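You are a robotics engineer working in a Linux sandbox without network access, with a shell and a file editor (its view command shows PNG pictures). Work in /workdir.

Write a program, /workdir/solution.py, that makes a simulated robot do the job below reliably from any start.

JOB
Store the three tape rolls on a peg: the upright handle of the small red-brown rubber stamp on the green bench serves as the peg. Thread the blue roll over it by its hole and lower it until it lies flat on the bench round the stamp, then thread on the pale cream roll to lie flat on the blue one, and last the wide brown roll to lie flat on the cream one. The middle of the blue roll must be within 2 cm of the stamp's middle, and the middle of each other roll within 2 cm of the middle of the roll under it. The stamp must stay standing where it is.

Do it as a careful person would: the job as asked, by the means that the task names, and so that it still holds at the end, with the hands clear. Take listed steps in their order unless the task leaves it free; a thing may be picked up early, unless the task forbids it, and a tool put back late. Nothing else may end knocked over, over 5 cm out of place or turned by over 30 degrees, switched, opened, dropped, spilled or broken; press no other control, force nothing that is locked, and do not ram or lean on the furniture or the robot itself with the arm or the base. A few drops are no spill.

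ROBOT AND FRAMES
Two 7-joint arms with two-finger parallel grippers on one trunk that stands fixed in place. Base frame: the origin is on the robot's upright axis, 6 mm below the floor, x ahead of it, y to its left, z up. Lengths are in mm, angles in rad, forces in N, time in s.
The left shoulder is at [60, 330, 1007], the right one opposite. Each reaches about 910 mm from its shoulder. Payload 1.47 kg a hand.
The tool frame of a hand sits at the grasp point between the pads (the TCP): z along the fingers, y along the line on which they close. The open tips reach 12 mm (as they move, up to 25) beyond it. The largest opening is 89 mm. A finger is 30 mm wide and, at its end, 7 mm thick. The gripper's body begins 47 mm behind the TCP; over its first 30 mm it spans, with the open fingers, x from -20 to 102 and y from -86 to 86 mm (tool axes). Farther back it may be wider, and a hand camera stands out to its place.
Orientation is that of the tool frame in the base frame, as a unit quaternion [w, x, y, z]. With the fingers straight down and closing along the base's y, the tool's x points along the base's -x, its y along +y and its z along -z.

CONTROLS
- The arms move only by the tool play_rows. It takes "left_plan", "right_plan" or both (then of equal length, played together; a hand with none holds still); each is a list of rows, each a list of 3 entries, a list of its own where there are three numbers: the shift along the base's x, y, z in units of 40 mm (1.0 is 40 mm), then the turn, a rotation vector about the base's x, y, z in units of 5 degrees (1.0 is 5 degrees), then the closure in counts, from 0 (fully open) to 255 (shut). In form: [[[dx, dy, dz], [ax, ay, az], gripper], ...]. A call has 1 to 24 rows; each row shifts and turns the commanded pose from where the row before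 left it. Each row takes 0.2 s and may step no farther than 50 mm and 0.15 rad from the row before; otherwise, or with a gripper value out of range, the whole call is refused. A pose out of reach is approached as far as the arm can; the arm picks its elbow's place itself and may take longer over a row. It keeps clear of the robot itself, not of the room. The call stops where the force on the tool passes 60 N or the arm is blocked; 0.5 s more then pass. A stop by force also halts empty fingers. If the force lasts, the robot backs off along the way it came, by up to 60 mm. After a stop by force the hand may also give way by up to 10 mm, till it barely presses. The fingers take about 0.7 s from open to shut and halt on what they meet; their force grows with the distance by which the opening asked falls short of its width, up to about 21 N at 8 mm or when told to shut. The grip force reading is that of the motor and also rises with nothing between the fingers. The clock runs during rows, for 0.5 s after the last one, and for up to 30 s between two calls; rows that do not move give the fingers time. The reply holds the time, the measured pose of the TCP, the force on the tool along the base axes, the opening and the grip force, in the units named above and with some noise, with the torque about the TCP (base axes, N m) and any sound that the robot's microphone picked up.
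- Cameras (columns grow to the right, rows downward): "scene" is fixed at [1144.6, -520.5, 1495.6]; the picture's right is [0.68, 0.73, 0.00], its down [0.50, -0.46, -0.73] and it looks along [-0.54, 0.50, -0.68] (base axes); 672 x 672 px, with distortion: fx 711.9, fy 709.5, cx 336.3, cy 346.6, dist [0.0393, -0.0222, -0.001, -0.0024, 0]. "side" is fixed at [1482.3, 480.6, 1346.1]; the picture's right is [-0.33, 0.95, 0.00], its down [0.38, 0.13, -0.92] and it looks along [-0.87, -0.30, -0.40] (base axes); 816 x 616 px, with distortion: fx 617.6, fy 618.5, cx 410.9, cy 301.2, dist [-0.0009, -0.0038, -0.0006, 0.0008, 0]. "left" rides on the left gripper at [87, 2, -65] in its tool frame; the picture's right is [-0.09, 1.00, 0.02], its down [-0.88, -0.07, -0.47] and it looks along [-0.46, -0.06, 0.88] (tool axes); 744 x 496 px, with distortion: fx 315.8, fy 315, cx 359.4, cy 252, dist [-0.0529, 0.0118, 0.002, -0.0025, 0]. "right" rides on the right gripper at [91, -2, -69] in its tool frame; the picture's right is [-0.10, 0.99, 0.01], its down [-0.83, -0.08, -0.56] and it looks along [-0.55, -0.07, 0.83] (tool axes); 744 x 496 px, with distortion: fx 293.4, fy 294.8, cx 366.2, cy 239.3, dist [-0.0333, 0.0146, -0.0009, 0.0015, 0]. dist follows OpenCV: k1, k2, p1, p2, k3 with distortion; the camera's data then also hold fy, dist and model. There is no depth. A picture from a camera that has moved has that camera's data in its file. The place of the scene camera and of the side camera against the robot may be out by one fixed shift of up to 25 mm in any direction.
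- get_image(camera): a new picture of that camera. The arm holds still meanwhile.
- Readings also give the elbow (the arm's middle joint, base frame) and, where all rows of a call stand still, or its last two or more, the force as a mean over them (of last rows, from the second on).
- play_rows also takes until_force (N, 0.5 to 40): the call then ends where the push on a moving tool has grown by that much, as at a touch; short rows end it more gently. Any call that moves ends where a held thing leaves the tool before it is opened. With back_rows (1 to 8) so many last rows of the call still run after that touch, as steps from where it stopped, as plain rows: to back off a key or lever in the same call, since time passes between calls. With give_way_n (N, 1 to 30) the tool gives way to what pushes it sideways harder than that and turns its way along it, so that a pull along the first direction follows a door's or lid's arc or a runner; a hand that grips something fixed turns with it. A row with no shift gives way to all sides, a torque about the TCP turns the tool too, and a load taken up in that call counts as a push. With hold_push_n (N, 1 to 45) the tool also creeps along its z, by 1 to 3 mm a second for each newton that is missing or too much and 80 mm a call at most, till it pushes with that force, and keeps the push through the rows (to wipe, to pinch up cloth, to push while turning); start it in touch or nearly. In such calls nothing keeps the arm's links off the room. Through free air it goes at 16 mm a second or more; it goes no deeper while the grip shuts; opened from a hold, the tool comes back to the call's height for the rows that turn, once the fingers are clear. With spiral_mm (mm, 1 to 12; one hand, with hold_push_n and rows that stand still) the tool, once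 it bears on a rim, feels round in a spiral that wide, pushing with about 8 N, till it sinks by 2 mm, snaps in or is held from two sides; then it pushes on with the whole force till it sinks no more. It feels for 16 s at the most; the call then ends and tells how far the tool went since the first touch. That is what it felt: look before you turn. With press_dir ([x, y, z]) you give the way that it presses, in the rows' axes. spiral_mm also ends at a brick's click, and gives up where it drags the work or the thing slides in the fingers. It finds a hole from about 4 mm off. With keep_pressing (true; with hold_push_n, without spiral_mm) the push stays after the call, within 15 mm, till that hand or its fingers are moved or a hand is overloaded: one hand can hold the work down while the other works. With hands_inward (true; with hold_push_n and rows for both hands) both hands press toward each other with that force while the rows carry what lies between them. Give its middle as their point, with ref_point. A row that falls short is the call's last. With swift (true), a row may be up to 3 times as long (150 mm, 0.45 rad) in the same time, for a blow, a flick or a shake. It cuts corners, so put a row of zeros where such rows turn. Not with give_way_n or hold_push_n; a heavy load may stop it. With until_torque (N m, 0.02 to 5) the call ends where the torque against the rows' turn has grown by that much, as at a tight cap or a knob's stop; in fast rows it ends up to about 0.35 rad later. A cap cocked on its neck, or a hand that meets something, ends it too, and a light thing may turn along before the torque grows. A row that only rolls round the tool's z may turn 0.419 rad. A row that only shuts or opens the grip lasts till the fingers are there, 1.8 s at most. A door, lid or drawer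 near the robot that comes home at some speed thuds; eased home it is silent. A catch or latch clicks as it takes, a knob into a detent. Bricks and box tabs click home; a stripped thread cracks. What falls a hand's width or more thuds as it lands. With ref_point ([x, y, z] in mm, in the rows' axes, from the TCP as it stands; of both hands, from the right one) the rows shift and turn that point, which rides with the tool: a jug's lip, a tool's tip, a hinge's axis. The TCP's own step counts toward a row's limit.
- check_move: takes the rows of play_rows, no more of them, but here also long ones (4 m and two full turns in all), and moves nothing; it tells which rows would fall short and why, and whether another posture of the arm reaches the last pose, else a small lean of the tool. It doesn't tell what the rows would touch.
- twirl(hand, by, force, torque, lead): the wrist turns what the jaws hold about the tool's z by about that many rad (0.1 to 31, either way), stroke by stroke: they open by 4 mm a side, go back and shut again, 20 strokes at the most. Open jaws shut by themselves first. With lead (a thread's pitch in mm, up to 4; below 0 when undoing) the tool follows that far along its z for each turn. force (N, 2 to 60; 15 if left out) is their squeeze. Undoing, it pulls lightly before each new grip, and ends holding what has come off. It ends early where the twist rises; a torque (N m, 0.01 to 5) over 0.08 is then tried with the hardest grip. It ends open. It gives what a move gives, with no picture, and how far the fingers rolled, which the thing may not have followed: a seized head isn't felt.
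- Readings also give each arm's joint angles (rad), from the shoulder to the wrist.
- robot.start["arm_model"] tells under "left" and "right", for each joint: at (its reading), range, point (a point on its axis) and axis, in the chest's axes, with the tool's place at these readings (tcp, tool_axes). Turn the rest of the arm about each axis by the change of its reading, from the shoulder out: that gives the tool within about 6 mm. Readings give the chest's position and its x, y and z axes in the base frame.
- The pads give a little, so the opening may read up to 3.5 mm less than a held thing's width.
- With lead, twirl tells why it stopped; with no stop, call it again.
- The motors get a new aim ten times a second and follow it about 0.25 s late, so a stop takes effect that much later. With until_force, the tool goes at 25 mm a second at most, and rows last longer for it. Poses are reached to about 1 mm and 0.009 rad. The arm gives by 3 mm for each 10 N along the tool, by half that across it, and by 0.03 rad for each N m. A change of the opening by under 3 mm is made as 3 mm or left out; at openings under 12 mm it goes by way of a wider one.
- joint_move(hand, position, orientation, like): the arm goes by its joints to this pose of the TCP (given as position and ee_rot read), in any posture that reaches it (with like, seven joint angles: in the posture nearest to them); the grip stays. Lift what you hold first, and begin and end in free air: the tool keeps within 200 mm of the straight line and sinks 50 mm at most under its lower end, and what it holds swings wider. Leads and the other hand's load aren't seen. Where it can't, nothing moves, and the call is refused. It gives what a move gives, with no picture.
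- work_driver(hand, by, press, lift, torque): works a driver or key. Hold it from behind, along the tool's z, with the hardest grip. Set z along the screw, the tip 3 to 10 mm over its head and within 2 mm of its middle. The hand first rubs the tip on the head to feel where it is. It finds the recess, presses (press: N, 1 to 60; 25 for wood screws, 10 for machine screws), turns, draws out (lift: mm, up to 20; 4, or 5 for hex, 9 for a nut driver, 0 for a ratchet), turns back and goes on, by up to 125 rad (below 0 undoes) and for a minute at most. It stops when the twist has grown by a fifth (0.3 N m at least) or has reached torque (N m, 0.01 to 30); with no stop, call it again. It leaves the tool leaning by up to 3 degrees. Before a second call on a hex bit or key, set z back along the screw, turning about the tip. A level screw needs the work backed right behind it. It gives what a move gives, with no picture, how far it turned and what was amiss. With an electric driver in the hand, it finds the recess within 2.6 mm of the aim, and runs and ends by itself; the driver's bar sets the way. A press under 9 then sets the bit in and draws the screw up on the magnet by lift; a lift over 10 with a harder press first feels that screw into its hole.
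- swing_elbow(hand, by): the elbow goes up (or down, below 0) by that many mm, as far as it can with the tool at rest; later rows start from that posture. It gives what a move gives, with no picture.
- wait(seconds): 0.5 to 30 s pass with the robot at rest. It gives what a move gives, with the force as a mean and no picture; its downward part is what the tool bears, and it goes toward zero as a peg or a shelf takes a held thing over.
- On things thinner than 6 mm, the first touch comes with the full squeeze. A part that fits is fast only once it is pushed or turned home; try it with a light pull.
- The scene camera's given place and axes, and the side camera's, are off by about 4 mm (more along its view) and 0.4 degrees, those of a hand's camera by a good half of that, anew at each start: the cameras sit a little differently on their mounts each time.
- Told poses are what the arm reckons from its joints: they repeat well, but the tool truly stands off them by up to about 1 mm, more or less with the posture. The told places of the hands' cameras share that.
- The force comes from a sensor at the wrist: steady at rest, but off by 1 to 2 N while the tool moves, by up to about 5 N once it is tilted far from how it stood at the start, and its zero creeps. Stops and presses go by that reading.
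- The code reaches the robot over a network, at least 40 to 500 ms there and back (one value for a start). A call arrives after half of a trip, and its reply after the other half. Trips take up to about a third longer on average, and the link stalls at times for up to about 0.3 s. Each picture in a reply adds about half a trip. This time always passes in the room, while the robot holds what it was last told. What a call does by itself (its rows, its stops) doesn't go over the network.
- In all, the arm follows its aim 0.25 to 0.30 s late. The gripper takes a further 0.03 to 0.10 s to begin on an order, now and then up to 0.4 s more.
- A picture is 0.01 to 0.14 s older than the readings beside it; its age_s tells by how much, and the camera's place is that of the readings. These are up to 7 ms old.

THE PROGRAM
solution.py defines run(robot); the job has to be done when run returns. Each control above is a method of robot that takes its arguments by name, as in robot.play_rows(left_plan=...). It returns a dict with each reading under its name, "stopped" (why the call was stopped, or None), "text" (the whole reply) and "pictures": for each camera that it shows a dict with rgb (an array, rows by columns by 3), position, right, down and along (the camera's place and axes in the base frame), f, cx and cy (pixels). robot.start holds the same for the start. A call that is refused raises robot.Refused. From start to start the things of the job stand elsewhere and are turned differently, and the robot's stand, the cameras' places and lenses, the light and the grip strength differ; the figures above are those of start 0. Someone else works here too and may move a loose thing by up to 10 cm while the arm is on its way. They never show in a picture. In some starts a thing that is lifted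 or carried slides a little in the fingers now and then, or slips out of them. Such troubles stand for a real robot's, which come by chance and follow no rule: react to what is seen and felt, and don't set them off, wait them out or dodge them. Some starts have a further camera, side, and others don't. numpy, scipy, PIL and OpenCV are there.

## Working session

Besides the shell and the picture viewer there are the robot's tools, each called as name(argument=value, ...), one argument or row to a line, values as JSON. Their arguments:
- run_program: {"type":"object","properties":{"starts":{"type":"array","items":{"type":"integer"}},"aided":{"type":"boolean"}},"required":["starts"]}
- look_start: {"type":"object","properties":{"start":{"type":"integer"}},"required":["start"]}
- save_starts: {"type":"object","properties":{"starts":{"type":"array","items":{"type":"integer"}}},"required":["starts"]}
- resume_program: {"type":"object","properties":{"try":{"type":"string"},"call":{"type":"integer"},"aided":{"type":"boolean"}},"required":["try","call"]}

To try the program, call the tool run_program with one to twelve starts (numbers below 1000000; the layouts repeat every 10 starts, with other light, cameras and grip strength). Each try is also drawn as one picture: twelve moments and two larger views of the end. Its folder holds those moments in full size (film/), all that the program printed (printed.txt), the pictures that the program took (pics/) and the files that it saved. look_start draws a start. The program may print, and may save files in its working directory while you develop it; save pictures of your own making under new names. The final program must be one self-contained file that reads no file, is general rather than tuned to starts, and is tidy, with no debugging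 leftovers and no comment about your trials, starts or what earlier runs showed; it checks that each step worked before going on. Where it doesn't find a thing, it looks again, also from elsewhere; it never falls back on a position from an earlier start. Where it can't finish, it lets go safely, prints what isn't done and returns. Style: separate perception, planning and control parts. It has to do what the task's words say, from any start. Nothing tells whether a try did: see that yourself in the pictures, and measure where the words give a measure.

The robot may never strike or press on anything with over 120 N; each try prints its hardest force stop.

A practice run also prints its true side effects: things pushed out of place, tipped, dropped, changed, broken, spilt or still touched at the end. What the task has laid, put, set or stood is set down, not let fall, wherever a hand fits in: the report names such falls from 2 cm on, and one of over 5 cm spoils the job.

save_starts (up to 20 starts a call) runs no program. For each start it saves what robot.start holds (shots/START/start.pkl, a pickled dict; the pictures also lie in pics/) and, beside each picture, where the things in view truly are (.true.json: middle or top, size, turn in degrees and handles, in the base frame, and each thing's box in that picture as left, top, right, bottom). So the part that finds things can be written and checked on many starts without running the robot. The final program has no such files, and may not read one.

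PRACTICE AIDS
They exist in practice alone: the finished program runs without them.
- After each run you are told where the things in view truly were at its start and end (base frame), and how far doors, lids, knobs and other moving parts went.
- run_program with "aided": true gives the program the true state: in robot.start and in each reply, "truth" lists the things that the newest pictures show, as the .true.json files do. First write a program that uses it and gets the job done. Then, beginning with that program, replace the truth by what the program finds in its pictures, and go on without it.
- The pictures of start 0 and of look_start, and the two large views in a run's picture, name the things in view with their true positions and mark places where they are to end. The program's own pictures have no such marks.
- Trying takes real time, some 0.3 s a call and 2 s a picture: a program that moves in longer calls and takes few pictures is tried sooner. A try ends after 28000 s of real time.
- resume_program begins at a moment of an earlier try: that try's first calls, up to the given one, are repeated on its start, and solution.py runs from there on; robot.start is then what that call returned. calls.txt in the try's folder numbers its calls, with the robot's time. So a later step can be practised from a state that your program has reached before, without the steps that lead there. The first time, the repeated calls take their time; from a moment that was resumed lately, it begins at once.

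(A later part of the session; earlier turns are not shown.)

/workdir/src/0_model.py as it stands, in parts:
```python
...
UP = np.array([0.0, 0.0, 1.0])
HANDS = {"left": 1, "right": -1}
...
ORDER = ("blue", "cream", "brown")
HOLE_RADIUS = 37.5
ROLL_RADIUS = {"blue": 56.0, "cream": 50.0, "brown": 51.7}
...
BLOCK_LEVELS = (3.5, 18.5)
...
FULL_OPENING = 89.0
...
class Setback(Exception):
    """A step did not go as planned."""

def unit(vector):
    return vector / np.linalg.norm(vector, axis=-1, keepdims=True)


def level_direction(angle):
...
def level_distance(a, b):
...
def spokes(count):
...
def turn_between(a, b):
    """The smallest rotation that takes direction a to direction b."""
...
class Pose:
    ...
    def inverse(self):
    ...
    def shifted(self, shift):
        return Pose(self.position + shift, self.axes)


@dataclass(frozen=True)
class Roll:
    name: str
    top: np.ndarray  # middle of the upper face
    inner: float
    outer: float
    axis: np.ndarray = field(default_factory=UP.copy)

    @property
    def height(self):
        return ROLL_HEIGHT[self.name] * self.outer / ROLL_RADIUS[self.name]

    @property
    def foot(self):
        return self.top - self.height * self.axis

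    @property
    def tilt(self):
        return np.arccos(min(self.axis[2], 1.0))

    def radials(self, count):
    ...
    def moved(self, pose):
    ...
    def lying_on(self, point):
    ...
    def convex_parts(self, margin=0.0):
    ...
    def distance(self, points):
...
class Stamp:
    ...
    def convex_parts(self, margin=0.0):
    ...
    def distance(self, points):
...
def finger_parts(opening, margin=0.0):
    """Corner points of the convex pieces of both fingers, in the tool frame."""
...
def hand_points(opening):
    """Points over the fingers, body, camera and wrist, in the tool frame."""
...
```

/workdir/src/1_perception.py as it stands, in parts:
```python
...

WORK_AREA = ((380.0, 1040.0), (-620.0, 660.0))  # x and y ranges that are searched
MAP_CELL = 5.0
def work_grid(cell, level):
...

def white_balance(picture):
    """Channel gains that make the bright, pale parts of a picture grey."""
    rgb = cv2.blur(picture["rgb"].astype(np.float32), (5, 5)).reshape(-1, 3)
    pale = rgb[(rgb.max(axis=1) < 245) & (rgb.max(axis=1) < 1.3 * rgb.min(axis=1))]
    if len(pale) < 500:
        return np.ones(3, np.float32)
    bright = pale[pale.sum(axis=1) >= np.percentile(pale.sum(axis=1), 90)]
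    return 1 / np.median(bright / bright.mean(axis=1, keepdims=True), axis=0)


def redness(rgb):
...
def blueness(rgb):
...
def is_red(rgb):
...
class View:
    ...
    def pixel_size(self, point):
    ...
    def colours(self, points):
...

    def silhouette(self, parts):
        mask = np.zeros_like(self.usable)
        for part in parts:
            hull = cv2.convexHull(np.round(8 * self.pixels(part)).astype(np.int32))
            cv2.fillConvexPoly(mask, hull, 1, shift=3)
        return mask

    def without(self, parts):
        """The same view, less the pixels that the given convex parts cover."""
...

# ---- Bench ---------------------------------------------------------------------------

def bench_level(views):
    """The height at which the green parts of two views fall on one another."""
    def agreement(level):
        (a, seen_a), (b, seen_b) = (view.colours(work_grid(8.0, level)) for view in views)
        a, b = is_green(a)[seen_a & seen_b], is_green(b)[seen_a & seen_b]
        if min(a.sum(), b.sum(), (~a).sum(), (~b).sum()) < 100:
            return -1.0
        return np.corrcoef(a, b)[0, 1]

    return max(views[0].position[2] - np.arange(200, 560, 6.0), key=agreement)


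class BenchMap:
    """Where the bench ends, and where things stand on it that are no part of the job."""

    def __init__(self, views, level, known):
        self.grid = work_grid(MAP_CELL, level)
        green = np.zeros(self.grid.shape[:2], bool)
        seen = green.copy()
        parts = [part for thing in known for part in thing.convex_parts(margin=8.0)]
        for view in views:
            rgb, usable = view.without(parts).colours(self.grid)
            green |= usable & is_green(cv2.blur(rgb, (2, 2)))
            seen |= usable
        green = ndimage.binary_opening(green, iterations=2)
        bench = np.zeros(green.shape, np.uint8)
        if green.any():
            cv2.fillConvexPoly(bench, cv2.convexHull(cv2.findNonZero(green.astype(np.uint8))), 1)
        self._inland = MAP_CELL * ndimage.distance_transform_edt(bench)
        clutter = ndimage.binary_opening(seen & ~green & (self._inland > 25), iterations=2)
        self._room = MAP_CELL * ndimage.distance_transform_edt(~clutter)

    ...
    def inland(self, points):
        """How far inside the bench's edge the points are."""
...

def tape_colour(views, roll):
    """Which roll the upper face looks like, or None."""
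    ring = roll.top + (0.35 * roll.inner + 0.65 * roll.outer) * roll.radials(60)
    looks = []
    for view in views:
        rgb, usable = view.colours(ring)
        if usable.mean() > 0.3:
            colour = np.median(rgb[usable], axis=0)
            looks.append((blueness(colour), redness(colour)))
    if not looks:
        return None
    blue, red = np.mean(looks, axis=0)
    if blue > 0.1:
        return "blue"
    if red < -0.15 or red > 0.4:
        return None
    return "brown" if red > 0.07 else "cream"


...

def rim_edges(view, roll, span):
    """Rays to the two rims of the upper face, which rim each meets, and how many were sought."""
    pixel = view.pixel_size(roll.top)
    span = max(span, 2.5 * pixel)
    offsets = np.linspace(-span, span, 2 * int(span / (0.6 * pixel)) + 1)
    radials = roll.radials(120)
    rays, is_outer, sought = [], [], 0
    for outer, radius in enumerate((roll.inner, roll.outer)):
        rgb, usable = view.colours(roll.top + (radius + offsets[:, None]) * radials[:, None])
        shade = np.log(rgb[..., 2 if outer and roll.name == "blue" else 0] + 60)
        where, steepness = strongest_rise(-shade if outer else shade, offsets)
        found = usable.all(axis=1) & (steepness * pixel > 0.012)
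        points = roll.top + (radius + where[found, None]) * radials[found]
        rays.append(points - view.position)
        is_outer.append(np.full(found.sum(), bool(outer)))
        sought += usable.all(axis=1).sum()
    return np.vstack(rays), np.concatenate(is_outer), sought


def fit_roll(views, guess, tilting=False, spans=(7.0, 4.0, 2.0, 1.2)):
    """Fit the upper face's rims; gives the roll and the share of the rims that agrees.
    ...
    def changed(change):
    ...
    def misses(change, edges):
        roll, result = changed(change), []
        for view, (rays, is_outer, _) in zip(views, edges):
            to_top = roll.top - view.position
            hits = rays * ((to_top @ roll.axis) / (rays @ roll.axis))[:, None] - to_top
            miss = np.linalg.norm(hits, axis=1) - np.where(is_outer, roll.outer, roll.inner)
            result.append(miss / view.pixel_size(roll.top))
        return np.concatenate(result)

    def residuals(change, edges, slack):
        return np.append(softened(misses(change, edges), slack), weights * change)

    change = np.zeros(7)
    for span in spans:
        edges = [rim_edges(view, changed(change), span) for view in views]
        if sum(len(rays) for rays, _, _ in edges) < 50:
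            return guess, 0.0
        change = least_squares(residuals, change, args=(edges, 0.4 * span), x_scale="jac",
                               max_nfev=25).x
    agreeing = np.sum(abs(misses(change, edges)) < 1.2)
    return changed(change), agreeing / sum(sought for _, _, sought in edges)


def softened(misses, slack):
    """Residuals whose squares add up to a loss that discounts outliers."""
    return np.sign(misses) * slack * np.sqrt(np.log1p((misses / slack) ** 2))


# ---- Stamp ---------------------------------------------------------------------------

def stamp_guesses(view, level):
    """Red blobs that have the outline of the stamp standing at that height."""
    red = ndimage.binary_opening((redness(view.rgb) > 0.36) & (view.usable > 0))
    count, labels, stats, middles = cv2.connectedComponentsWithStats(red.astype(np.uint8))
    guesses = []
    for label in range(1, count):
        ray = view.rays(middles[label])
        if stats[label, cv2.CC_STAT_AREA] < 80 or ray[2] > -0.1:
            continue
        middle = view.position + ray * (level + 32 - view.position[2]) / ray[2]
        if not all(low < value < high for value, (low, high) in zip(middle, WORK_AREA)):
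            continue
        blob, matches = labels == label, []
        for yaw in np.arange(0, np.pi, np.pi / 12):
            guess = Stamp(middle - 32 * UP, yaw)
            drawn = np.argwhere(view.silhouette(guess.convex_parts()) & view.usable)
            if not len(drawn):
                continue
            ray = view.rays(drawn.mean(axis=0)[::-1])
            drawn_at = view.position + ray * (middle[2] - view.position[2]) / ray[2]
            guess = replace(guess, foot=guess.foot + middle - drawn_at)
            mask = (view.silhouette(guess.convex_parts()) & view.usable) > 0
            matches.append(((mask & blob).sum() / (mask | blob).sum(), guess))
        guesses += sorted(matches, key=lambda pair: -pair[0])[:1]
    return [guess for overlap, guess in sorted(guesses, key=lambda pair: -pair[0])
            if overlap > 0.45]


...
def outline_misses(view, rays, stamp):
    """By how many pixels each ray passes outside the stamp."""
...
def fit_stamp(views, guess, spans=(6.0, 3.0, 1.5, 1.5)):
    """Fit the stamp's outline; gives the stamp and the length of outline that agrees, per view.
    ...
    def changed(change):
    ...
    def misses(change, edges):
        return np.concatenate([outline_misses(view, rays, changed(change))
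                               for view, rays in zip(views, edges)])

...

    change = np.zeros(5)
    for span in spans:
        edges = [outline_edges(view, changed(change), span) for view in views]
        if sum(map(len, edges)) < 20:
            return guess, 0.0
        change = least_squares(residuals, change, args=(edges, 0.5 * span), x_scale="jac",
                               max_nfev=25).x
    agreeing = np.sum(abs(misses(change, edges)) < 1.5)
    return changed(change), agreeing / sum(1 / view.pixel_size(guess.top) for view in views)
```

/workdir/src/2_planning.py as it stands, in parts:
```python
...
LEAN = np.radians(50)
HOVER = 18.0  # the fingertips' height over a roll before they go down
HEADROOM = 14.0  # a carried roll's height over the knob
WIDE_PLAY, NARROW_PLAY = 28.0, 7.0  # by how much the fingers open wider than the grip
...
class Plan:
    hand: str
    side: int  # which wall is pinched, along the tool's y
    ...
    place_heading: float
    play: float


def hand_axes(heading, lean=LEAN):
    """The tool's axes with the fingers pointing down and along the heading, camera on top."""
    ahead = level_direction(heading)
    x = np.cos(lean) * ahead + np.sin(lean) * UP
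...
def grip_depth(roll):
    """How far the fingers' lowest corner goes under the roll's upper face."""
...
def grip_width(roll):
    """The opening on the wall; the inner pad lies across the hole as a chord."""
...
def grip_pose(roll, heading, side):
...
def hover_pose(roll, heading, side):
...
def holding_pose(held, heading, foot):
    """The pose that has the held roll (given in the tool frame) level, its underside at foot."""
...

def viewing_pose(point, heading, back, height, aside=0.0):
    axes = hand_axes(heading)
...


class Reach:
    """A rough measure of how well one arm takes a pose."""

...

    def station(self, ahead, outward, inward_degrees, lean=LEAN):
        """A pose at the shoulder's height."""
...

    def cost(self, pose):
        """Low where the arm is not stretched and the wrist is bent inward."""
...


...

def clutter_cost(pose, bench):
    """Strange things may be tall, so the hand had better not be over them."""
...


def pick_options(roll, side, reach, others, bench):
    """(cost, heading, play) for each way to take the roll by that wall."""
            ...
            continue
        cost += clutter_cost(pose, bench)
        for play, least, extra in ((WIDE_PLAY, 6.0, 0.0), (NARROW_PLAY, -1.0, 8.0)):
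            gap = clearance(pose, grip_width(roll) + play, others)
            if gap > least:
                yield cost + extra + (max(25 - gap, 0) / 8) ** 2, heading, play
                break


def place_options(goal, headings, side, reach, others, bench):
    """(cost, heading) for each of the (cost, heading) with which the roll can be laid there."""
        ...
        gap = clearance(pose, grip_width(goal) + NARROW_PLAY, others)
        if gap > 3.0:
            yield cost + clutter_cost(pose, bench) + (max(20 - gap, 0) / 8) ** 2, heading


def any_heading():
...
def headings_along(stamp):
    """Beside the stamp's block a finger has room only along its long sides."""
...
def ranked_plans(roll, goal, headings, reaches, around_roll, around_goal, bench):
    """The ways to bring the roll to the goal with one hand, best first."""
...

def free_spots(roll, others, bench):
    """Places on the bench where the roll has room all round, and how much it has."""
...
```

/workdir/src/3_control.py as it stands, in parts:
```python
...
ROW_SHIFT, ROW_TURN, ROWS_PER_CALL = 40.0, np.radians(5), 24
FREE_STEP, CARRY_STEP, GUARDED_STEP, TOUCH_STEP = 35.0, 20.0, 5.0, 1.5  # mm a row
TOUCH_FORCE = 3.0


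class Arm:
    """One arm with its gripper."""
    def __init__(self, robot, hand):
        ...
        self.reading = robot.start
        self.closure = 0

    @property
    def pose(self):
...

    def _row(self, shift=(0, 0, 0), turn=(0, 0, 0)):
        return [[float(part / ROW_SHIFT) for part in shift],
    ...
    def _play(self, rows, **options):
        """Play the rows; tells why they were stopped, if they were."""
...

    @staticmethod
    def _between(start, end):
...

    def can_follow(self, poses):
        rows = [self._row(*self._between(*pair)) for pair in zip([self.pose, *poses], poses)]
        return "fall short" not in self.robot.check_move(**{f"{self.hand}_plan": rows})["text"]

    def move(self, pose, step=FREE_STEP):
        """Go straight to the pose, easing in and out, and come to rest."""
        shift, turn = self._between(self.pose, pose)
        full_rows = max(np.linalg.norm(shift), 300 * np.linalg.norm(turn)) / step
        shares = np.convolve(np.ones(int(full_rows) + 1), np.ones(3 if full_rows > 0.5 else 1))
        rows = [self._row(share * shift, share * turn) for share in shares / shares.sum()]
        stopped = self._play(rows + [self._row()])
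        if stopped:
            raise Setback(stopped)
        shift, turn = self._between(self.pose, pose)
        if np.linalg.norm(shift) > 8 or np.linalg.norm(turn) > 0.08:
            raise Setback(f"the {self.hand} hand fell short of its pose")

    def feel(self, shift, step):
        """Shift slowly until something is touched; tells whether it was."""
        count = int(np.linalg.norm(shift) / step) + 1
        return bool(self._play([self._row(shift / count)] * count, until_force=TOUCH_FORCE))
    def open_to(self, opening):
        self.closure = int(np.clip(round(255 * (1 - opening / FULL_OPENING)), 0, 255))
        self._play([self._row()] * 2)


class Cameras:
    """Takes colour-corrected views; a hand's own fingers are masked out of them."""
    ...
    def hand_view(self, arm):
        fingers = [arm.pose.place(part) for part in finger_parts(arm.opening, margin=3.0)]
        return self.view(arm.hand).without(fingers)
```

View /workdir/v/a.png

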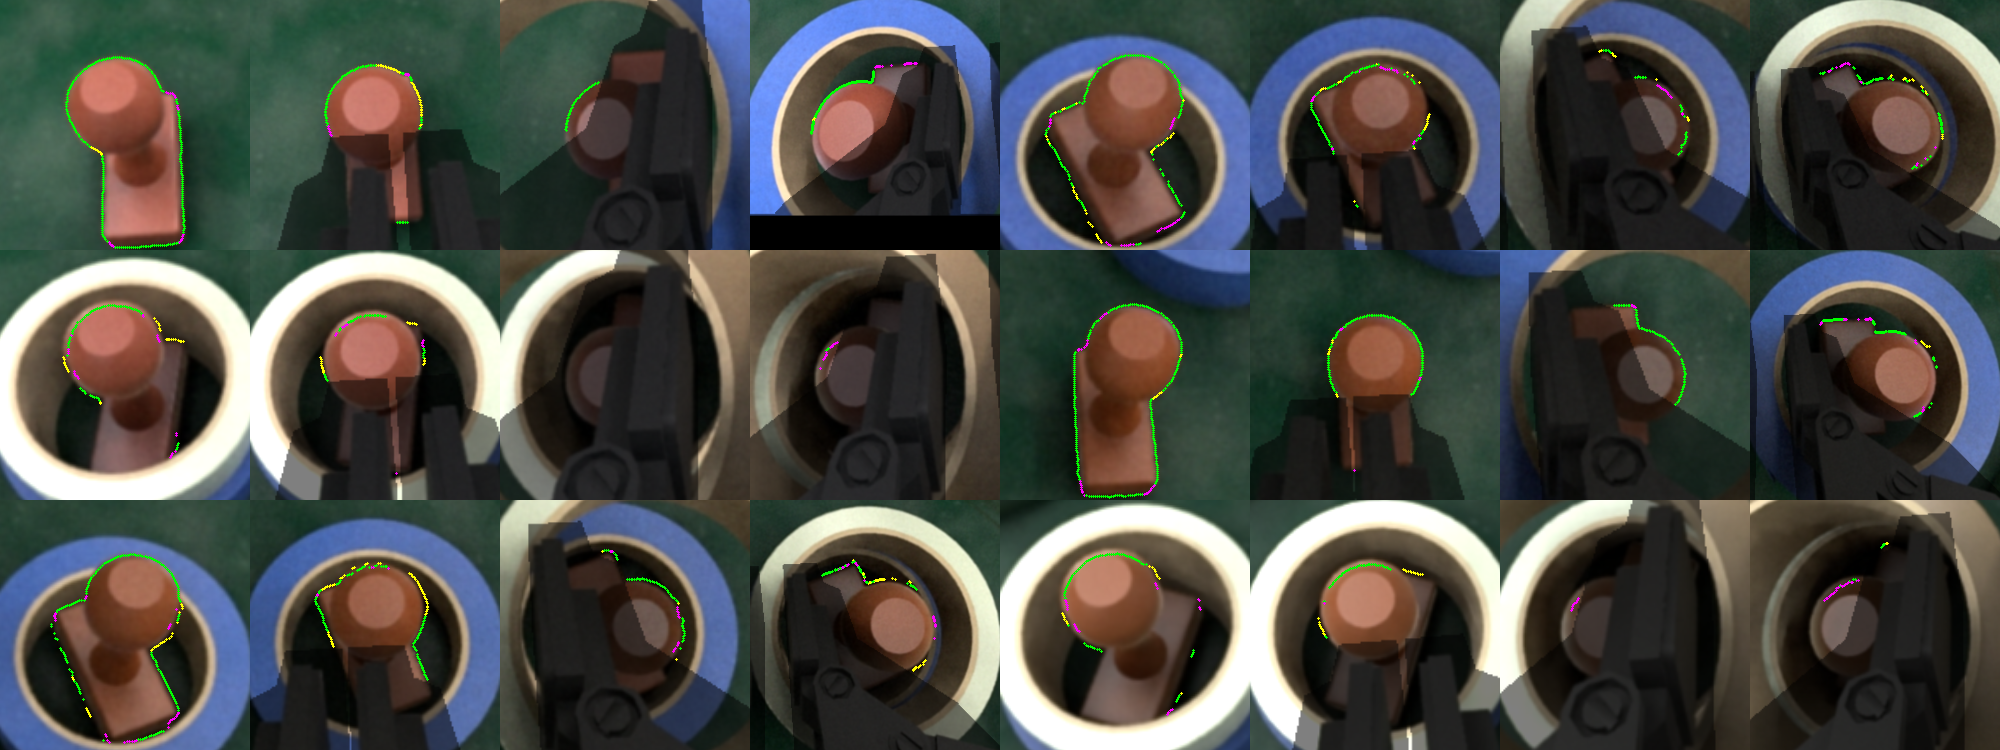

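```bash
cd /workdir; python3 - <<'E'
p='src/1_perception.py';s=open(p).read()
def cut(s,a,b,new=''):
    i=s.index(a);j=s.index(b,i) if b else len(s);return s[:i]+new+s[j:]
s=cut(s,'WORK_AREA = ','def white_balance','''WORK_MIDDLE = np.array([710.0, 20.0, 0.0])  # the stretch before the robot that is searched
WORK_HALF = np.array([330.0, 640.0])
NEARBY_HALF = np.array([200.0, 200.0])
MAP_CELL = 5.0
FLAT = np.radians(5)  # a roll that tilts less lies flat
RIM_SHARE = 0.6  # this share of a roll's rims must fit
OUTLINE_LENGTH = 90.0  # this much of the stamp's outline must fit


def plane_grid(middle, half, cell, normal=UP):
    x, y = np.meshgrid(*(np.arange(-reach, reach, cell) for reach in half), indexing="ij")
    return Pose(middle, turn_between(UP, normal)).place(np.stack([x, y, 0 * x], axis=-1))


''')
s=cut(s,'def bench_level','class BenchMap')
s=s.replace("work_grid(MAP_CELL, level)","plane_grid(WORK_MIDDLE + level * UP, WORK_HALF, MAP_CELL)")
s=s.replace('''            cv2.fillConvexPoly(bench, cv2.convexHull(cv2.findNonZero(green.astype(np.uint8))), 1)
''','''            hull = cv2.convexHull(cv2.findNonZero(green.astype(np.uint8)))
            cv2.fillConvexPoly(bench, hull, 1)
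''')
s=s.replace('''    def silhouette(self, parts):''','''    def shows(self, thing):
        return self.colours(np.vstack(thing.convex_parts()))[1].mean() > 0.4

    def silhouette(self, parts):''')
s=cut(s,'def softened','# ---- Stamp')
s=s.replace('''# ---- Bench ---''','''def softened(misses, slack):
    """Residuals whose squares add up to a loss that discounts outliers."""
    return np.sign(misses) * slack * np.sqrt(np.log1p((misses / slack) ** 2))


# ---- Bench ---''')
s=cut(s,'def tape_colour','def rim_edges','''def tape_colour(view, roll):
    """Which roll the upper face looks like, or None."""
    radius = 0.35 * roll.inner + 0.65 * roll.outer
    rgb, usable = view.colours(roll.top + radius * roll.radials(60))
    if usable.mean() < 0.3:
        return None
    rgb = rgb[usable]
    if np.median(blueness(rgb)) > 0.15:
        return "blue"
    if not -0.15 < np.median(redness(rgb)) < 0.35:
        return None
    warmth = np.percentile(np.log((rgb[:, 0] + 4) / (rgb[:, 2] + 4)), 75)
    return "brown" if warmth + np.percentile(redness(rgb), 75) > 0.26 else "cream"


def roll_guesses(view, name, middle, half, axis):
    """Pairs of concentric circles, square to the axis, that look like the roll."""
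    cell, scales = 2.0, np.geomspace(0.78, 1.4, 16)
    grid = plane_grid(middle, half, cell, axis)
    rgb, usable = view.colours(grid)
    shades = np.log(cv2.GaussianBlur(rgb, (0, 0), 0.6) + 15)
    slope = np.gradient(shades, axis=0) + 1j * np.gradient(shades, axis=1)
    edges = usable * (slope ** 2).sum(axis=-1) / ((abs(slope) ** 2).sum(axis=-1) + 0.004)
    spectrum = fft.fft2(edges.astype(np.complex64))
    rows, columns = (cell * count * fft.fftfreq(count) for count in edges.shape)
    offset = (rows[:, None] + 1j * columns).astype(np.complex64)
    reach, facing = abs(offset), np.exp(-2j * np.angle(offset))

    def circle_score(radius):
        ring = np.maximum(1 - abs(reach - np.float32(radius)) / cell, 0)
        return fft.ifft2(spectrum * fft.fft2(ring * facing / ring.sum())).real

    scores = np.array([np.minimum(circle_score(scale * HOLE_RADIUS),
                                  circle_score(scale * ROLL_RADIUS[name])) for scale in scales])
    best = scores.max(axis=0)
    guesses = []
    for i, j in np.argwhere((best == ndimage.maximum_filter(best, 25)) & (best > 0.25)):
        top = view.position + (grid[i, j] - view.position) / scales[scores[:, i, j].argmax()]
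        guess = Roll(name, top, HOLE_RADIUS, ROLL_RADIUS[name], axis)
        if tape_colour(view, guess) == name:
            guesses.append((best[i, j], guess))
    return guesses


''')
s=s.replace('''            result.append(miss / view.pixel_size(roll.top))
        return np.concatenate(result)''','''            result.append(miss / view.pixel_size(roll.top))
        return result''')
s=s.replace('''        return np.append(softened(misses(change, edges), slack), weights * change)''','''        return np.append(softened(np.hstack(misses(change, edges)), slack), weights * change)''')
s=cut(s,'    agreeing = np.sum(abs(misses(change, edges)) < 1.2)','# ---- Stamp','''    share = min(np.sum(abs(miss) < 1.0) / max(sought, 60)
                for miss, (_, _, sought) in zip(misses(change, edges), edges))
    return changed(change), share if max(abs(change[3:5])) < 6 else 0.0


def measure_roll(views, guess):
    """The roll as it lies, level unless it clearly tilts, and the share of it that fits."""
    roll, share = fit_roll(views, guess, tilting=True)
    flat, flat_share = fit_roll(views, replace(roll if share else guess, axis=UP))
    return (roll, share) if roll.tilt > FLAT and share > flat_share + 0.03 else (flat, flat_share)


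def find_roll(view_sets, name, middle, half=NEARBY_HALF, axes=(UP,)):
    """The best sighting of the roll, or None. The views of a set are of one camera."""
    sightings = []
    for views in view_sets:
        guesses = [guess for view, axis in product(views, axes)
                   for guess in roll_guesses(view, name, middle, half, axis)]
        for score, guess in sorted(guesses, key=lambda pair: -pair[0])[:4]:
            showing = [view for view in views if view.shows(guess)]
            roll, share = measure_roll(showing, guess)
            if share > RIM_SHARE:
                sightings.append((score + share + 0.3 * len(showing), roll))
    return best_of(sightings)


def tilted_axes():
    """The ways in which a roll may lean on something."""
    return [np.sin(tilt) * spoke + np.cos(tilt) * UP
            for tilt, count in ((0.25, 6), (0.5, 12), (0.75, 14)) for spoke in spokes(count)]


def find_held_roll(view, expected):
    """The roll in the fingers, which may have slid down in them, or None."""
    fits = [fit_roll([view], replace(expected, top=expected.top - slide * UP), tilting=True)
            for slide in (0, 6, 12)]
    return best_of((share, roll) for roll, share in fits if share > 0.5)


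''')
s=s.replace("(redness(view.rgb) > 0.36)","is_red(view.rgb)")
s=s.replace("if not all(low < value < high for value, (low, high) in zip(middle, WORK_AREA)):","if np.any(abs(middle - WORK_MIDDLE)[:2] > WORK_HALF):")
s=s.replace('''        guesses += sorted(matches, key=lambda pair: -pair[0])[:1]
    return [guess for overlap, guess in sorted(guesses, key=lambda pair: -pair[0])
            if overlap > 0.45]''','''        guesses.append(best_of(match for match in matches if match[0] > 0.45))
    return [guess for guess in guesses if guess]''')
s=s.replace('''        return np.concatenate([outline_misses(view, rays, changed(change))
                               for view, rays in zip(views, edges)])''','''        return [outline_misses(view, rays, changed(change)) for view, rays in zip(views, edges)]''')
s=cut(s,'    agreeing = np.sum(abs(misses(change, edges)) < 1.5)',None,'''    length = min(np.sum(abs(miss) < 1.2) * view.pixel_size(guess.top)
                 for miss, view in zip(misses(change, edges), views))
    return changed(change), length if 0.85 < changed(change).scale < 1.15 else 0.0


def find_stamp(view_sets, level):
    """The best sighting of the stamp standing free near that height, or None."""
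    sightings = []
    for views in view_sets:
        for guess in [guess for view in views for guess in stamp_guesses(view, level)]:
            showing = [view for view in views if view.shows(guess)]
            stamp, length = fit_stamp(showing, guess)
            if length > OUTLINE_LENGTH:
                sightings.append((length * len(showing), stamp))
    return best_of(sightings)


def knob_in_place(view, stamp):
    """Whether the knob shows where it is expected; a finger or a roll may hide part of it."""
    cap = np.vstack([radius * spokes(24) - drop * UP
                     for radius, drop in ((4, 0), (8, 0), (11, 4), (13, 12))])
    rgb, _ = view.colours(stamp.top + stamp.scale * cap)
    return np.mean(redness(rgb) > 0.22) > 0.12 and np.mean(redness(rgb) < -0.2) < 0.08


''')
open(p,'w').write(s)

p='src/0_model.py';s=open(p).read()
s=s.replace('''def unit(vector):''','''def best_of(scored):
    """The thing with the highest score among (score, thing), or None."""
    return max(scored, key=lambda pair: pair[0], default=(0, None))[1]


def unit(vector):''')
s=s.replace('''        return Pose(self.position + shift, self.axes)
''','''        return Pose(self.position + shift, self.axes)

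    def step_to(self, other):
        """The shift and the rotation vector that lead to the other pose."""
        turn = Rotation.from_matrix(other.axes @ self.axes.T).as_rotvec()
        return other.position - self.position, turn

    def towards(self, other, share):
        shift, turn = self.step_to(other)
        return Pose(self.position + share * shift,
                    Rotation.from_rotvec(share * turn).as_matrix() @ self.axes)
''')
open(p,'w').write(s)

p='src/2_planning.py';s=open(p).read()
s=s.replace("HOVER = 18.0 ","HOVER = 28.0 ")
s=cut(s,'def viewing_pose','class Reach','''def viewing_pose(foot, heading, back, aside):
    """A pose clear over all the things, with the one at foot in view ahead of the fingers."""
    axes = hand_axes(heading)
    return Pose(foot - back * level_direction(heading) + 150 * UP + aside * axes[:, 1], axes)


def peg_viewing_poses(foot, heading, side):
    return [viewing_pose(foot, heading, 108, side * aside) for aside in (70, 0)]


def roll_viewing_pose(roll, heading, side):
    return viewing_pose(roll.foot, heading, 80, side * 20)


''')
s=cut(s,'    def station','    def cost','''    def station(self, ahead, outward, inward_degrees=25, lean=LEAN):
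        """A pose a little higher than the shoulder, well over the bench."""
        return Pose(self.shoulder + (ahead, self.outward * outward, 40),
                    hand_axes(-self.outward * np.radians(inward_degrees), lean))

    @property
    def rest(self):
        return self.station(440, 50)

    def unfolding(self, start):
        """From the start pose outward, and then round through the inside to the rest pose."""
        return [Pose(self.station(400, -30).position, start.axes),
                self.station(420, 0, 100, LEAN / 2), self.rest]

    def lookouts(self):
        return [self.station(440, -110), self.rest]

    def lookouts_on(self, point):
        offset = point - self.shoulder
        ahead = np.clip(offset[0] - 170, 380, 560)
        outward = np.clip(self.outward * offset[1] + 100, -180, 220)
        return [self.station(ahead, outward + step, 35) for step in (-60, 60)]

''')
s=cut(s,'def clutter_cost','def pick_options','''def clutter_cost(poses, bench, load=()):
    """Strange things may be tall, so the hand and its load had better not be over them."""
    points = np.vstack([hand_points(50.0), *load])
    crowding = np.array([np.maximum(1 - bench.room(pose.place(points)) / 45, 0)
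                         for pose in poses])
    return 12 * np.mean(crowding.max(axis=1) ** 2) + 60 * crowding.mean(axis=1).max()


def route(start, end, bench, load=()):
    """Poses that lead from start to end, bowed towards the robot if clutter is in the way."""
    def by_way_of(bow):
        return [start.towards(end, share).shifted((-bow, 0, 0)) for share in (0.1, 0.9)]

    def cost(bow):
        first, last = by_way_of(bow)
        poses = [first.towards(last, share) for share in np.linspace(0.1, 0.9, 9)]
        return clutter_cost(poses, bench, load) + bow / 8

    bow = min((0, 40, 80, 120), key=cost)
    return (by_way_of(bow) if bow else []) + [end]


''')
s=s.replace("cost += clutter_cost(pose, bench)","cost += clutter_cost([pose, roll_viewing_pose(roll, heading, side)], bench)")
s=s.replace("((WIDE_PLAY, 6.0, 0.0), (NARROW_PLAY, -1.0, 8.0))","((WIDE_PLAY, 10.0, 0.0), (NARROW_PLAY, -2.0, 10.0))")
s=s.replace("(max(25 - gap, 0) / 8) ** 2","(max(28 - gap, 0) / 7) ** 2")
s=s.replace('''        if gap > 3.0:
            yield cost + clutter_cost(pose, bench) + (max(20 - gap, 0) / 8) ** 2, heading''','''        if gap > 6.0:
            cost += clutter_cost([pose, *peg_viewing_poses(goal.foot, heading, side)], bench)
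            yield cost + (max(24 - gap, 0) / 7) ** 2, heading''')
s=cut(s,'def free_spots',None,'''def free_spots(roll, others, bench, cost):
    """A few places on the bench where the roll has room all round, by rising cost."""
    spots = bench.grid[::3, ::3].reshape(-1, 3)
    gaps = [bench.inland(spots) + 15, bench.room(spots)]
    gaps += [thing.distance(spots) for thing in others]
    room = np.min(gaps, axis=0) - roll.outer
    spots, room = spots[room > 25], room[room > 25]
    chosen = []
    for spot in spots[np.argsort(cost(spots) + 2 * np.maximum(60 - room, 0))]:
        if len(chosen) < 6 and all(level_distance(spot, other) > 45 for other in chosen):
            chosen.append(spot)
    return chosen


''')
open(p,'w').write(s)

p='src/3_control.py';s=open(p).read()
s=s.replace("35.0, 20.0, 5.0, 1.5","35.0, 28.0, 5.0, 2.0")
s=cut(s,'    @staticmethod','    def feel','''    def can_follow(self, poses):
        rows = [self._row(*a.step_to(b)) for a, b in zip([self.pose, *poses], poses)]
        return "fall short" not in self.robot.check_move(**{f"{self.hand}_plan": rows})["text"]

    def move(self, *poses, step=FREE_STEP):
        """Go through the poses in straight lines, easing in and out, and come to rest."""
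        rows = []
        for start, end in zip([self.pose, *poses], poses):
            shift, turn = start.step_to(end)
            length = max(np.linalg.norm(shift), 300 * np.linalg.norm(turn)) / step
            shares = np.convolve(np.ones(int(length) + 1), np.ones(2 if length > 0.5 else 1))
            rows += [self._row(share * shift, share * turn) for share in shares / shares.sum()]
        stopped = self._play(rows + [self._row()])
        if stopped:
            raise Setback(stopped)
        shift, turn = self.pose.step_to(poses[-1])
        if np.linalg.norm(shift) > 8 or np.linalg.norm(turn) > 0.08:
            raise Setback(f"the {self.hand} hand fell short of its pose")

''')
s=s.replace('''    def _row(self''','''    @property
    def holds_something(self):
        return self.closure == SHUT and self.opening > 5

    def _row(self''')
s=s.replace("round(255 * (1 - opening / FULL_OPENING)), 0, 255))","round(SHUT * (1 - opening / FULL_OPENING)), 0, SHUT))").replace("TOUCH_FORCE = 3.0\n","TOUCH_FORCE = 3.0\nSHUT = 255\n")
s=s.replace('''        self.closure = 0
''','''        self.closure = 0
        self.sight_error = None  # seen less true place, in the tool frame, once felt out
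''')
s=s.replace('''        fingers = [arm.pose.place(part) for part in finger_parts(arm.opening, margin=3.0)]
        return self.view(arm.hand).without(fingers)''','''        palm = np.array(list(product((-20, 30), (-60, 60), (-44, -70))))
        parts = [palm, *finger_parts(arm.opening, margin=2.5)]
        return self.view(arm.hand).without([arm.pose.place(part) for part in parts])

    def views_from(self, arm, poses):
        views = []
        for pose in poses:
            arm.move(pose)
            views.append(self.hand_view(arm))
        return views''')
open(p,'w').write(s)
E
cat > src/4_job.py <<'E'
# ======================================================================================
# The job
# ======================================================================================

MOST_ROUNDS = 24
TUCKED = 8.0  # the opening of an empty hand, at which its fingers hide least


class Impasse(Exception):
    """The job cannot be finished."""


class Job:
    """Surveys the bench, moves one roll, and surveys again, until the stack stands."""

    def __init__(self, robot):
        self.robot = robot
        self.cameras = Cameras(robot)
        self.arms = {hand: Arm(robot, hand) for hand in HANDS}
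        self.reaches = {hand: Reach(robot.start, hand) for hand in HANDS}
        self.rolls, self.stamp, self.bench = {}, None, None
        self.stacked = []  # the rolls set down on the peg, lowest first
        self.plan = None  # the plan under way
        self.held = None  # the roll in the fingers, in the tool frame
        self.spoilt = []  # the plans with which a grip has failed

    @property
    def arm(self):
        return self.arms[self.plan.hand]

    @property
    def loose(self):
        return ORDER[len(self.stacked):]

    def others(self, name):
        return [self.stamp] + [roll for roll in self.rolls.values() if roll.name != name]

    def do(self):
        for hand, arm in self.arms.items():
            arm.open_to(TUCKED)
            arm.move(self.reaches[hand].unfolding(arm.pose)[0])
        for hand, arm in self.arms.items():
            arm.move(*self.reaches[hand].unfolding(arm.pose)[1:])
        for _ in range(MOST_ROUNDS):
            try:
                self.survey()
                if not self.loose:
                    return
                self.move_next_roll()
            except (Setback, self.robot.Refused) as setback:
                print(f"Setback: {setback}")
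                self.let_go()
        raise Impasse("too many setbacks")

    # ---- Looking round ---------------------------------------------------------------

    def survey(self):
        """Find all the things afresh, and check the roll that was threaded last."""
        view_sets = [self.cameras.views_from(self.arms[hand], self.reaches[hand].lookouts())
                     for hand in sorted(HANDS, key=lambda hand: self.arms[hand].pose.position[2])]
        for name in self.loose:
            self.rolls[name] = self.search(name, view_sets)
        self.check_stack(view_sets)
        if not self.stacked:
            self.stamp = self.search("stamp", view_sets)
        level = self.stamp.foot[2]
        for name in self.loose:
            roll = self.rolls[name]
            if roll.tilt < FLAT and roll.foot[2] < level + 16:
                self.rolls[name] = roll.lying_on(np.append(roll.foot[:2], level))
        views = [view for views in view_sets for view in views]
        self.bench = BenchMap(views, level, self.others(None))

    def sight(self, name, view_sets):
        """The named roll or the stamp as these views show it, or None."""
        if name == "stamp":
            level = np.median([roll.foot[2] for roll in self.rolls.values()])
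            return find_stamp(view_sets, level) or self.ringed_stamp(view_sets)
        level = self.stamp.foot[2] + 40 if self.stamp else self.reaches["left"].shoulder[2] - 210
        roll = find_roll(view_sets, name, WORK_MIDDLE + level * UP, WORK_HALF)
        if not roll and name in self.rolls:
            last_place = np.append(self.rolls[name].top[:2], level)
            roll = find_roll(view_sets, name, last_place, axes=tilted_axes())
        return roll

    def ringed_stamp(self, view_sets):
        """The stamp as last seen, if a fallen roll hides all of it but its knob."""
        if self.stamp and self.rolls_at_peg(40) and any(
                knob_in_place(view, self.stamp) for views in view_sets for view in views):
            return self.stamp
        return None

    def rolls_at_peg(self, radius):
        """The loose rolls that come within that radius of the peg."""
        return [name for name in self.loose if radius + self.rolls[name].outer
                > level_distance(self.rolls[name].top, self.stamp.foot)]

    def search(self, name, view_sets):
        """Sight a thing; if need be look again from elsewhere, adding to the views."""
        thing = self.sight(name, view_sets)
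        if thing:
            return thing
        hints = [self.sight(name, [[self.cameras.view(camera)]]) for camera in self.cameras.fixed]
        hints.append(self.stamp if name == "stamp" else self.rolls.get(name))
        places = [hint.top for hint in hints if hint]
        places += [WORK_MIDDLE + (0, share * WORK_HALF[1], 0) for share in (0.1, -0.2, 0.7, -0.7)]
        for place in places:
            hand = "left" if place[1] > 0 else "right"
            arm, reach = self.arms[hand], self.reaches[hand]
            view_sets.append(self.cameras.views_from(arm, reach.lookouts_on(place)))
            arm.move(reach.rest)
            thing = self.sight(name, view_sets[-1:])
            if thing:
                return thing
        raise Impasse("the stamp is not seen standing" if name == "stamp" else
                      f"the {name} roll is not seen lying on the bench")

    def check_stack(self, view_sets):
        """Count the top roll as loose again unless it lies flat and centred on the peg."""
        while self.stacked:
            laid = self.rolls[self.stacked[-1]]
            if self.rolls_at_peg(laid.outer - 10):
                return
            self.stacked.pop()
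            seen = self.rolls[laid.name] = self.search(laid.name, view_sets)
            stamp = replace(self.stamp, foot=self.stamp.foot + seen.top - laid.top)
            shift = level_distance(seen.top, laid.top)
            moved_along = shift > 30 and any(knob_in_place(view, stamp)
                                             for views in view_sets for view in views)
            if seen.tilt < 2 * FLAT and (shift < 15 or moved_along):
                self.rolls[laid.name] = laid
                self.stacked.append(laid.name)
                self.shift_stack(seen.top - laid.top)
                return

    def shift_stack(self, shift):
        self.stamp = replace(self.stamp, foot=self.stamp.foot + shift)
        for name in self.stacked:
            self.rolls[name] = replace(self.rolls[name], top=self.rolls[name].top + shift)

    # ---- Choosing a move -------------------------------------------------------------

    @property
    def seat(self):
        """Where the middle of the next roll's underside has to go."""
        return self.rolls[self.stacked[-1]].top if self.stacked else self.stamp.foot

    def move_next_roll(self):
        roll = self.rolls[self.loose[0]]
        in_the_way = self.rolls_at_peg(42 if self.stacked else 12)
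        in_the_way += [name for name in self.rolls_at_peg(roll.outer + 8) if name != roll.name]
        if in_the_way:
            self.move_aside(best_of((self.rolls[name].top[2], self.rolls[name])
                                    for name in in_the_way))
            return
        headings = any_heading() if self.stacked else headings_along(self.stamp)
        waiting = [self.rolls[name] for name in self.loose[1:]]
        if not self.choose_plan(roll, self.seat, headings, waiting):
            self.move_aside(roll)
            return
        self.inspect_peg()
        self.pick(roll)
        self.thread()
        self.release()
        self.stacked.append(roll.name)

    def move_aside(self, roll):
        """Lay the roll on a free spot that both hands reach well."""
        def cost(spots):
            stretch = np.max([level_distance(spots, reach.shoulder)
                              for reach in self.reaches.values()], axis=0)
            return (stretch + 5 * np.maximum(150 - level_distance(spots, self.stamp.foot), 0)
                    + 5 * np.maximum(60 - level_distance(spots, roll.top), 0))

        others = self.others(roll.name)
        for spot in free_spots(roll, others, self.bench, cost):
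            if self.choose_plan(roll, spot, any_heading(), others):
                self.pick(roll)
                self.set_down(spot, self.plan.place_heading)
                return
        raise Impasse(f"no hand can move the {roll.name} roll")

    def choose_plan(self, roll, foot, headings, around_goal):
        """Adopt the best plan that its arm can follow; tells whether there is one."""
        goal = roll.lying_on(foot)
        plans = ranked_plans(roll, goal, headings, self.reaches, self.others(roll.name),
                             around_goal, self.bench)
        plans.sort(key=lambda plan: sum(map(plan.grips_like, self.spoilt)))
        for plan in plans[:24]:
            pick = grip_pose(roll, plan.pick_heading, plan.side)
            place = grip_pose(goal, plan.place_heading, plan.side)
            over_pick, over_place = (pose.shifted((self.stamp.top[2] + HEADROOM - at[2]) * UP)
                                     for pose, at in ((pick, roll.foot), (place, foot)))
            if self.arms[plan.hand].can_follow([over_pick, pick, over_pick, over_place, place]):
                self.plan = plan
                return True
        return False

    # ---- Moving a roll ---------------------------------------------------------------

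    def inspect_peg(self):
        """Measure the seat from close by, with the camera turned as it will be to thread."""
        poses = peg_viewing_poses(self.stamp.foot, self.plan.place_heading, self.plan.side)
        self.arm.move(*route(self.arm.pose, poses[0], self.bench))
        views = [self.cameras.hand_view(self.arm), *self.cameras.views_from(self.arm, poses[1:])]
        expected = self.seat
        if self.stacked:
            under = find_roll([views], self.stacked[-1], expected)
            if not under or level_distance(under.top, expected) > 25:
                raise Setback("the stack is not where it was")
            self.shift_stack(under.top - expected)
            return
        stamp = find_stamp([views], expected[2])
        if not stamp or level_distance(stamp.foot, expected) > 25:
            raise Setback("the stamp is not where it was")
        turn = (stamp.yaw - self.stamp.yaw + np.pi / 2) % np.pi - np.pi / 2
        if abs(turn) > np.radians(12):
            raise Setback("the stamp has been turned")
        self.stamp = stamp
        self.plan = replace(self.plan, place_heading=self.plan.place_heading + turn)

    def inspect_roll(self, expected):
        """Measure the roll on the way down; ends with the open fingers over its wall."""
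        arm, plan = self.arm, self.plan
        outlook = roll_viewing_pose(expected, plan.pick_heading, plan.side)
        arm.move(*route(arm.pose, outlook, self.bench))
        far = self.cameras.hand_view(arm)
        roll = find_roll([[far]], expected.name, expected.top, axes=[expected.axis])
        if not roll or level_distance(roll.top, expected.top) > 18:
            raise Setback(f"the {expected.name} roll is not where it was")
        growth = expected.outer / roll.outer
        roll = replace(expected, top=far.position + growth * (roll.top - far.position))
        hover = hover_pose(roll, plan.pick_heading, plan.side)
        arm.open_to(grip_width(roll) + plan.play)
        arm.move(hover.shifted((outlook.position[2] - hover.position[2]) * UP), hover)
        seen, share = measure_roll([far, self.cameras.hand_view(arm)], roll)
        if share < 0.45:
            raise Setback(f"the {roll.name} roll is not where it was")
        return seen

    def feel_sight_error(self, seen):
        """Touch the roll's upper face, to learn how far the camera misjudges heights."""
        arm, plan, doubt = self.arm, self.plan, 16.0
        hover = hover_pose(seen, plan.pick_heading, plan.side)
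        arm.open_to(2.0)
        if not (arm.feel((doubt - HOVER) * UP, GUARDED_STEP)
                or arm.feel(-2 * doubt * UP, TOUCH_STEP)):
            raise Setback(f"the {seen.name} roll was not felt where it was seen")
        error = hover.position[2] - HOVER - arm.pose.position[2]
        arm.move(hover)
        arm.open_to(grip_width(seen) + plan.play)
        again, share = fit_roll([self.cameras.hand_view(arm)], seen)
        if abs(error) > doubt or share < 0.45 or level_distance(again.top, seen.top) > 4:
            raise Setback(f"the {seen.name} roll is not where it was")
        arm.sight_error = error * UP @ hover.axes

    def pick(self, expected):
        arm, plan = self.arm, self.plan
        seen = self.inspect_roll(expected)
        if arm.sight_error is None and seen.tilt < FLAT:
            arm.move(hover_pose(seen, plan.pick_heading, plan.side))
            self.feel_sight_error(seen)
        error = np.zeros(3) if arm.sight_error is None else arm.sight_error
        roll = replace(seen, top=seen.top - arm.pose.axes @ error)
        grip = grip_pose(roll, plan.pick_heading, plan.side)
        self.spoilt.append(plan)
        arm.move(grip.shifted((grip_depth(roll) + 14) * roll.axis))
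        arm.feel(grip.position - arm.pose.position, GUARDED_STEP)
        if np.linalg.norm(grip.position - arm.pose.position) > 6:
            raise Setback(f"the fingers met something on the way to the {roll.name} roll")
        arm.open_to(0)
        if abs(arm.opening - grip_width(roll)) > 7:
            arm.open_to(max(arm.opening, grip_width(roll)) + NARROW_PLAY)
            raise Setback(f"the fingers missed the wall of the {roll.name} roll")
        self.spoilt.clear()
        self.held = replace(roll, top=seen.top).moved(grip.inverse())

    def check_hold(self):
        """Measure how the roll sits in the fingers now; gives the view."""
        arm = self.arm
        view = self.cameras.hand_view(arm)
        seen = arm.holds_something and find_held_roll(view, self.held.moved(arm.pose))
        if not seen:
            raise Setback(f"the {self.held.name} roll is not seen in the fingers")
        self.held = seen.moved(arm.pose.inverse())
        if seen.tilt > np.radians(20):
            raise Setback(f"the {seen.name} roll hangs askew")
        return view

    def carry(self, foot, heading):
        """Lift the held roll straight up to the height of foot, and bring it there."""
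        arm = self.arm
        rise = foot[2] - self.held.moved(arm.pose).foot[2]
        lifted = arm.pose.shifted(max(rise, 0) * UP)
        poses = route(lifted, holding_pose(self.held, heading, foot), self.bench,
                      self.held.convex_parts())
        arm.move(lifted, *poses, step=CARRY_STEP)

    def lower(self, drop, step):
        """Lower the held roll until it touches; tells whether it did."""
        touched = self.arm.feel(-drop * UP, step)
        if not self.arm.holds_something:
            raise Setback(f"the {self.held.name} roll slipped out of the fingers")
        return touched

    def thread(self):
        """Bring the held roll over the knob and lower it until its seat bears it."""
        arm, heading, seat = self.arm, self.plan.place_heading, self.seat
        over = self.stamp.top[2] + HEADROOM - seat[2]
        near = 14.0 + (0 if self.stacked else BLOCK_LEVELS[1])
        self.carry(seat + over * UP, heading)
        if not knob_in_place(self.check_hold(), self.stamp):
            raise Setback("the knob is not under the roll")
        arm.move(holding_pose(self.held, heading, seat + over * UP))
        self.lower(over - near, GUARDED_STEP)
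        for _ in range(3):
            self.check_hold()
            if self.held.moved(arm.pose).foot[2] > seat[2] + near + 10:
                break
            arm.move(holding_pose(self.held, heading, seat + near * UP))
            touched = self.lower(near + 10, TOUCH_STEP)
            if touched and self.held.moved(arm.pose).foot[2] < seat[2] + 7:
                return
            arm.move(holding_pose(self.held, heading, seat + near * UP), step=GUARDED_STEP)
        raise Setback(f"the {self.held.name} roll did not come to lie on its seat")

    def set_down(self, spot, heading):
        """Carry the held roll over everything to a spot on the bench, and lay it there."""
        self.carry(np.append(spot[:2], self.stamp.top[2] + 2 * HEADROOM), heading)
        self.arm.move(holding_pose(self.held, heading, spot + 60 * UP), step=CARRY_STEP)
        if not (self.lower(42, GUARDED_STEP) or self.lower(40, TOUCH_STEP)):
            raise Setback(f"nothing bears the {self.held.name} roll")
        self.release()

    def release(self):
        """Open only a little, and draw the fingers up and away from the hole's middle."""
        arm = self.arm
        self.rolls[self.held.name] = self.held.moved(arm.pose)
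        self.held = None
        arm.open_to(arm.opening + 5.5)
        away = self.plan.side * arm.pose.axes[:, 1]
        arm.move(arm.pose.shifted(25 * UP + 2 * away), step=8.0)
        arm.move(arm.pose.shifted(85 * UP + 15 * away))
        arm.open_to(TUCKED)

    # ---- After a setback -------------------------------------------------------------

    def let_go(self):
        """Lay down what is still held, and raise the hand clear of the things."""
        if not self.plan:
            return
        arm = self.arm
        for attempt in range(3):
            arm.pause()
            if not (self.held and arm.holds_something):
                break
            try:
                self.lay_down_anywhere(attempt)
            except (Setback, self.robot.Refused) as setback:
                print(f"Setback: {setback}")
        if self.held and arm.holds_something:
            arm.feel(-150 * UP, GUARDED_STEP)
            self.release()
        if self.held:
            self.rolls[self.held.name] = self.held.moved(arm.pose)
            self.held = None
        rise = self.stamp.foot[2] + 150 - arm.pose.position[2]
        arm.move(arm.pose.shifted(max(rise, 0) * UP), step=15.0)
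        arm.open_to(TUCKED)

    def lay_down_anywhere(self, attempt):
        """Lay the held roll on a free spot, well away from a stamp that may have been moved."""
        roll, plan = self.held.moved(self.arm.pose), self.plan
        others = self.others(roll.name)

        def cost(spots):
            return (level_distance(spots, self.rolls[roll.name].top)
                    + 20 * np.maximum(215 - level_distance(spots, self.stamp.foot), 0))

        for spot in free_spots(roll, others, self.bench, cost)[attempt:]:
            options = place_options(roll.lying_on(spot), any_heading(), plan.side,
                                    self.reaches[plan.hand], others, self.bench)
            for _, heading in sorted(options)[:1]:
                self.set_down(spot, heading)
                return
        self.set_down(self.rolls[roll.name].foot, plan.pick_heading)


def run(robot):
    job = Job(robot)
    try:
        job.do()
        print("Done: the blue, cream and brown rolls lie stacked round the stamp.")
    except (Impasse, Setback, robot.Refused) as trouble:
        print(f"Not done: {trouble}. Not on the peg: {', '.join(job.loose) or 'none'}.")
        try:
            job.let_go()
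        except (Setback, robot.Refused) as setback:
            print(f"The hand could not be drawn clear: {setback}")
E
python3 - <<'E'
p='/workdir/src/2_planning.py';s=open(p).read()
s=s.replace('''    play: float
''','''    play: float

    def grips_like(self, other):
        return ((self.hand, self.side) == (other.hand, other.side)
                and abs(self.pick_heading - other.pick_heading) < 0.2)
''');open(p,'w').write(s)
p='/workdir/src/3_control.py';s=open(p).read()
s=s.replace('''        self._play([self._row()] * 2)
''','''        self.pause()

    def pause(self):
        self._play([self._row()] * 2)
''');open(p,'w').write(s)
E
cat > src/debug.py <<'E'


# ---------------- development logging (not part of the final program)
import builtins as _b, pickle as _pk, time as _t
np.set_printoptions(precision=1,suppress=True,linewidth=200)
def _log(*a):
    with open('out.txt','a') as f: _b.print(*a,file=f)
def print(*a): _log(*a);_b.print(*[str(x)[:110] for x in a])
def _s(t):
    if isinstance(t,Roll): return f"{t.name}{t.top} r{t.inner:.1f}/{t.outer:.1f} tilt{np.degrees(t.tilt):.1f}"
    if isinstance(t,Stamp): return f"stamp{t.foot} yaw{np.degrees(t.yaw):.1f} s{t.scale:.2f}"
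    if isinstance(t,Plan): return f"{t.hand} {t.side} {np.degrees(t.pick_heading):.0f} {np.degrees(t.place_heading):.0f} {t.play}"
    return str(t)
_views=[];_stage=['']
def _wrap(cls,name,show):
    f=getattr(cls,name)
    def g(self,*a,**k):
        if cls is Job: _stage[0]=name
        r=f(self,*a,**k);o=show(self,r,a)
        if o is not None: _log(name,*map(_s,o))
        return r
    setattr(cls,name,g)
def _hv(c,v,a):
    arm=a[0];_views.append(dict(tag=_stage[0],hand=arm.hand,pos=arm.pose.position,axes=arm.pose.axes,opening=arm.opening,cam=v.position,truth={}));_pk.dump(_views,open('log.pkl','wb'))
_wrap(Cameras,'hand_view',_hv)
_wrap(Job,'survey',lambda j,r,a:[round(_t.process_time()),j.stacked,j.stamp,*j.rolls.values()])
_wrap(Job,'choose_plan',lambda j,r,a:[r,j.plan,a[1]])
_wrap(Job,'inspect_peg',lambda j,r,a:[j.stamp,j.seat])
_wrap(Job,'inspect_roll',lambda j,r,a:[r])
_wrap(Job,'pick',lambda j,r,a:[j.arm.reading['time'],j.arm.pose.position,j.arm.opening,j.arm.pose.axes@(j.arm.sight_error if j.arm.sight_error is not None else np.zeros(3))])
_wrap(Job,'check_hold',lambda j,r,a:[j.held.moved(j.arm.pose),j.arm.opening])
_wrap(Job,'lower',lambda j,r,a:[j.arm.reading['time'],r,j.held.moved(j.arm.pose).foot-j.seat])
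_wrap(Arm,'can_follow',lambda j,r,a:None if r else [r])
E
cat > build.sh <<'E'
cd /workdir; cat src/[0-4]*.py "$@" > solution.py; python3 -m py_compile solution.py
E
sh build.sh src/debug.py
```

```text
(no output)
```

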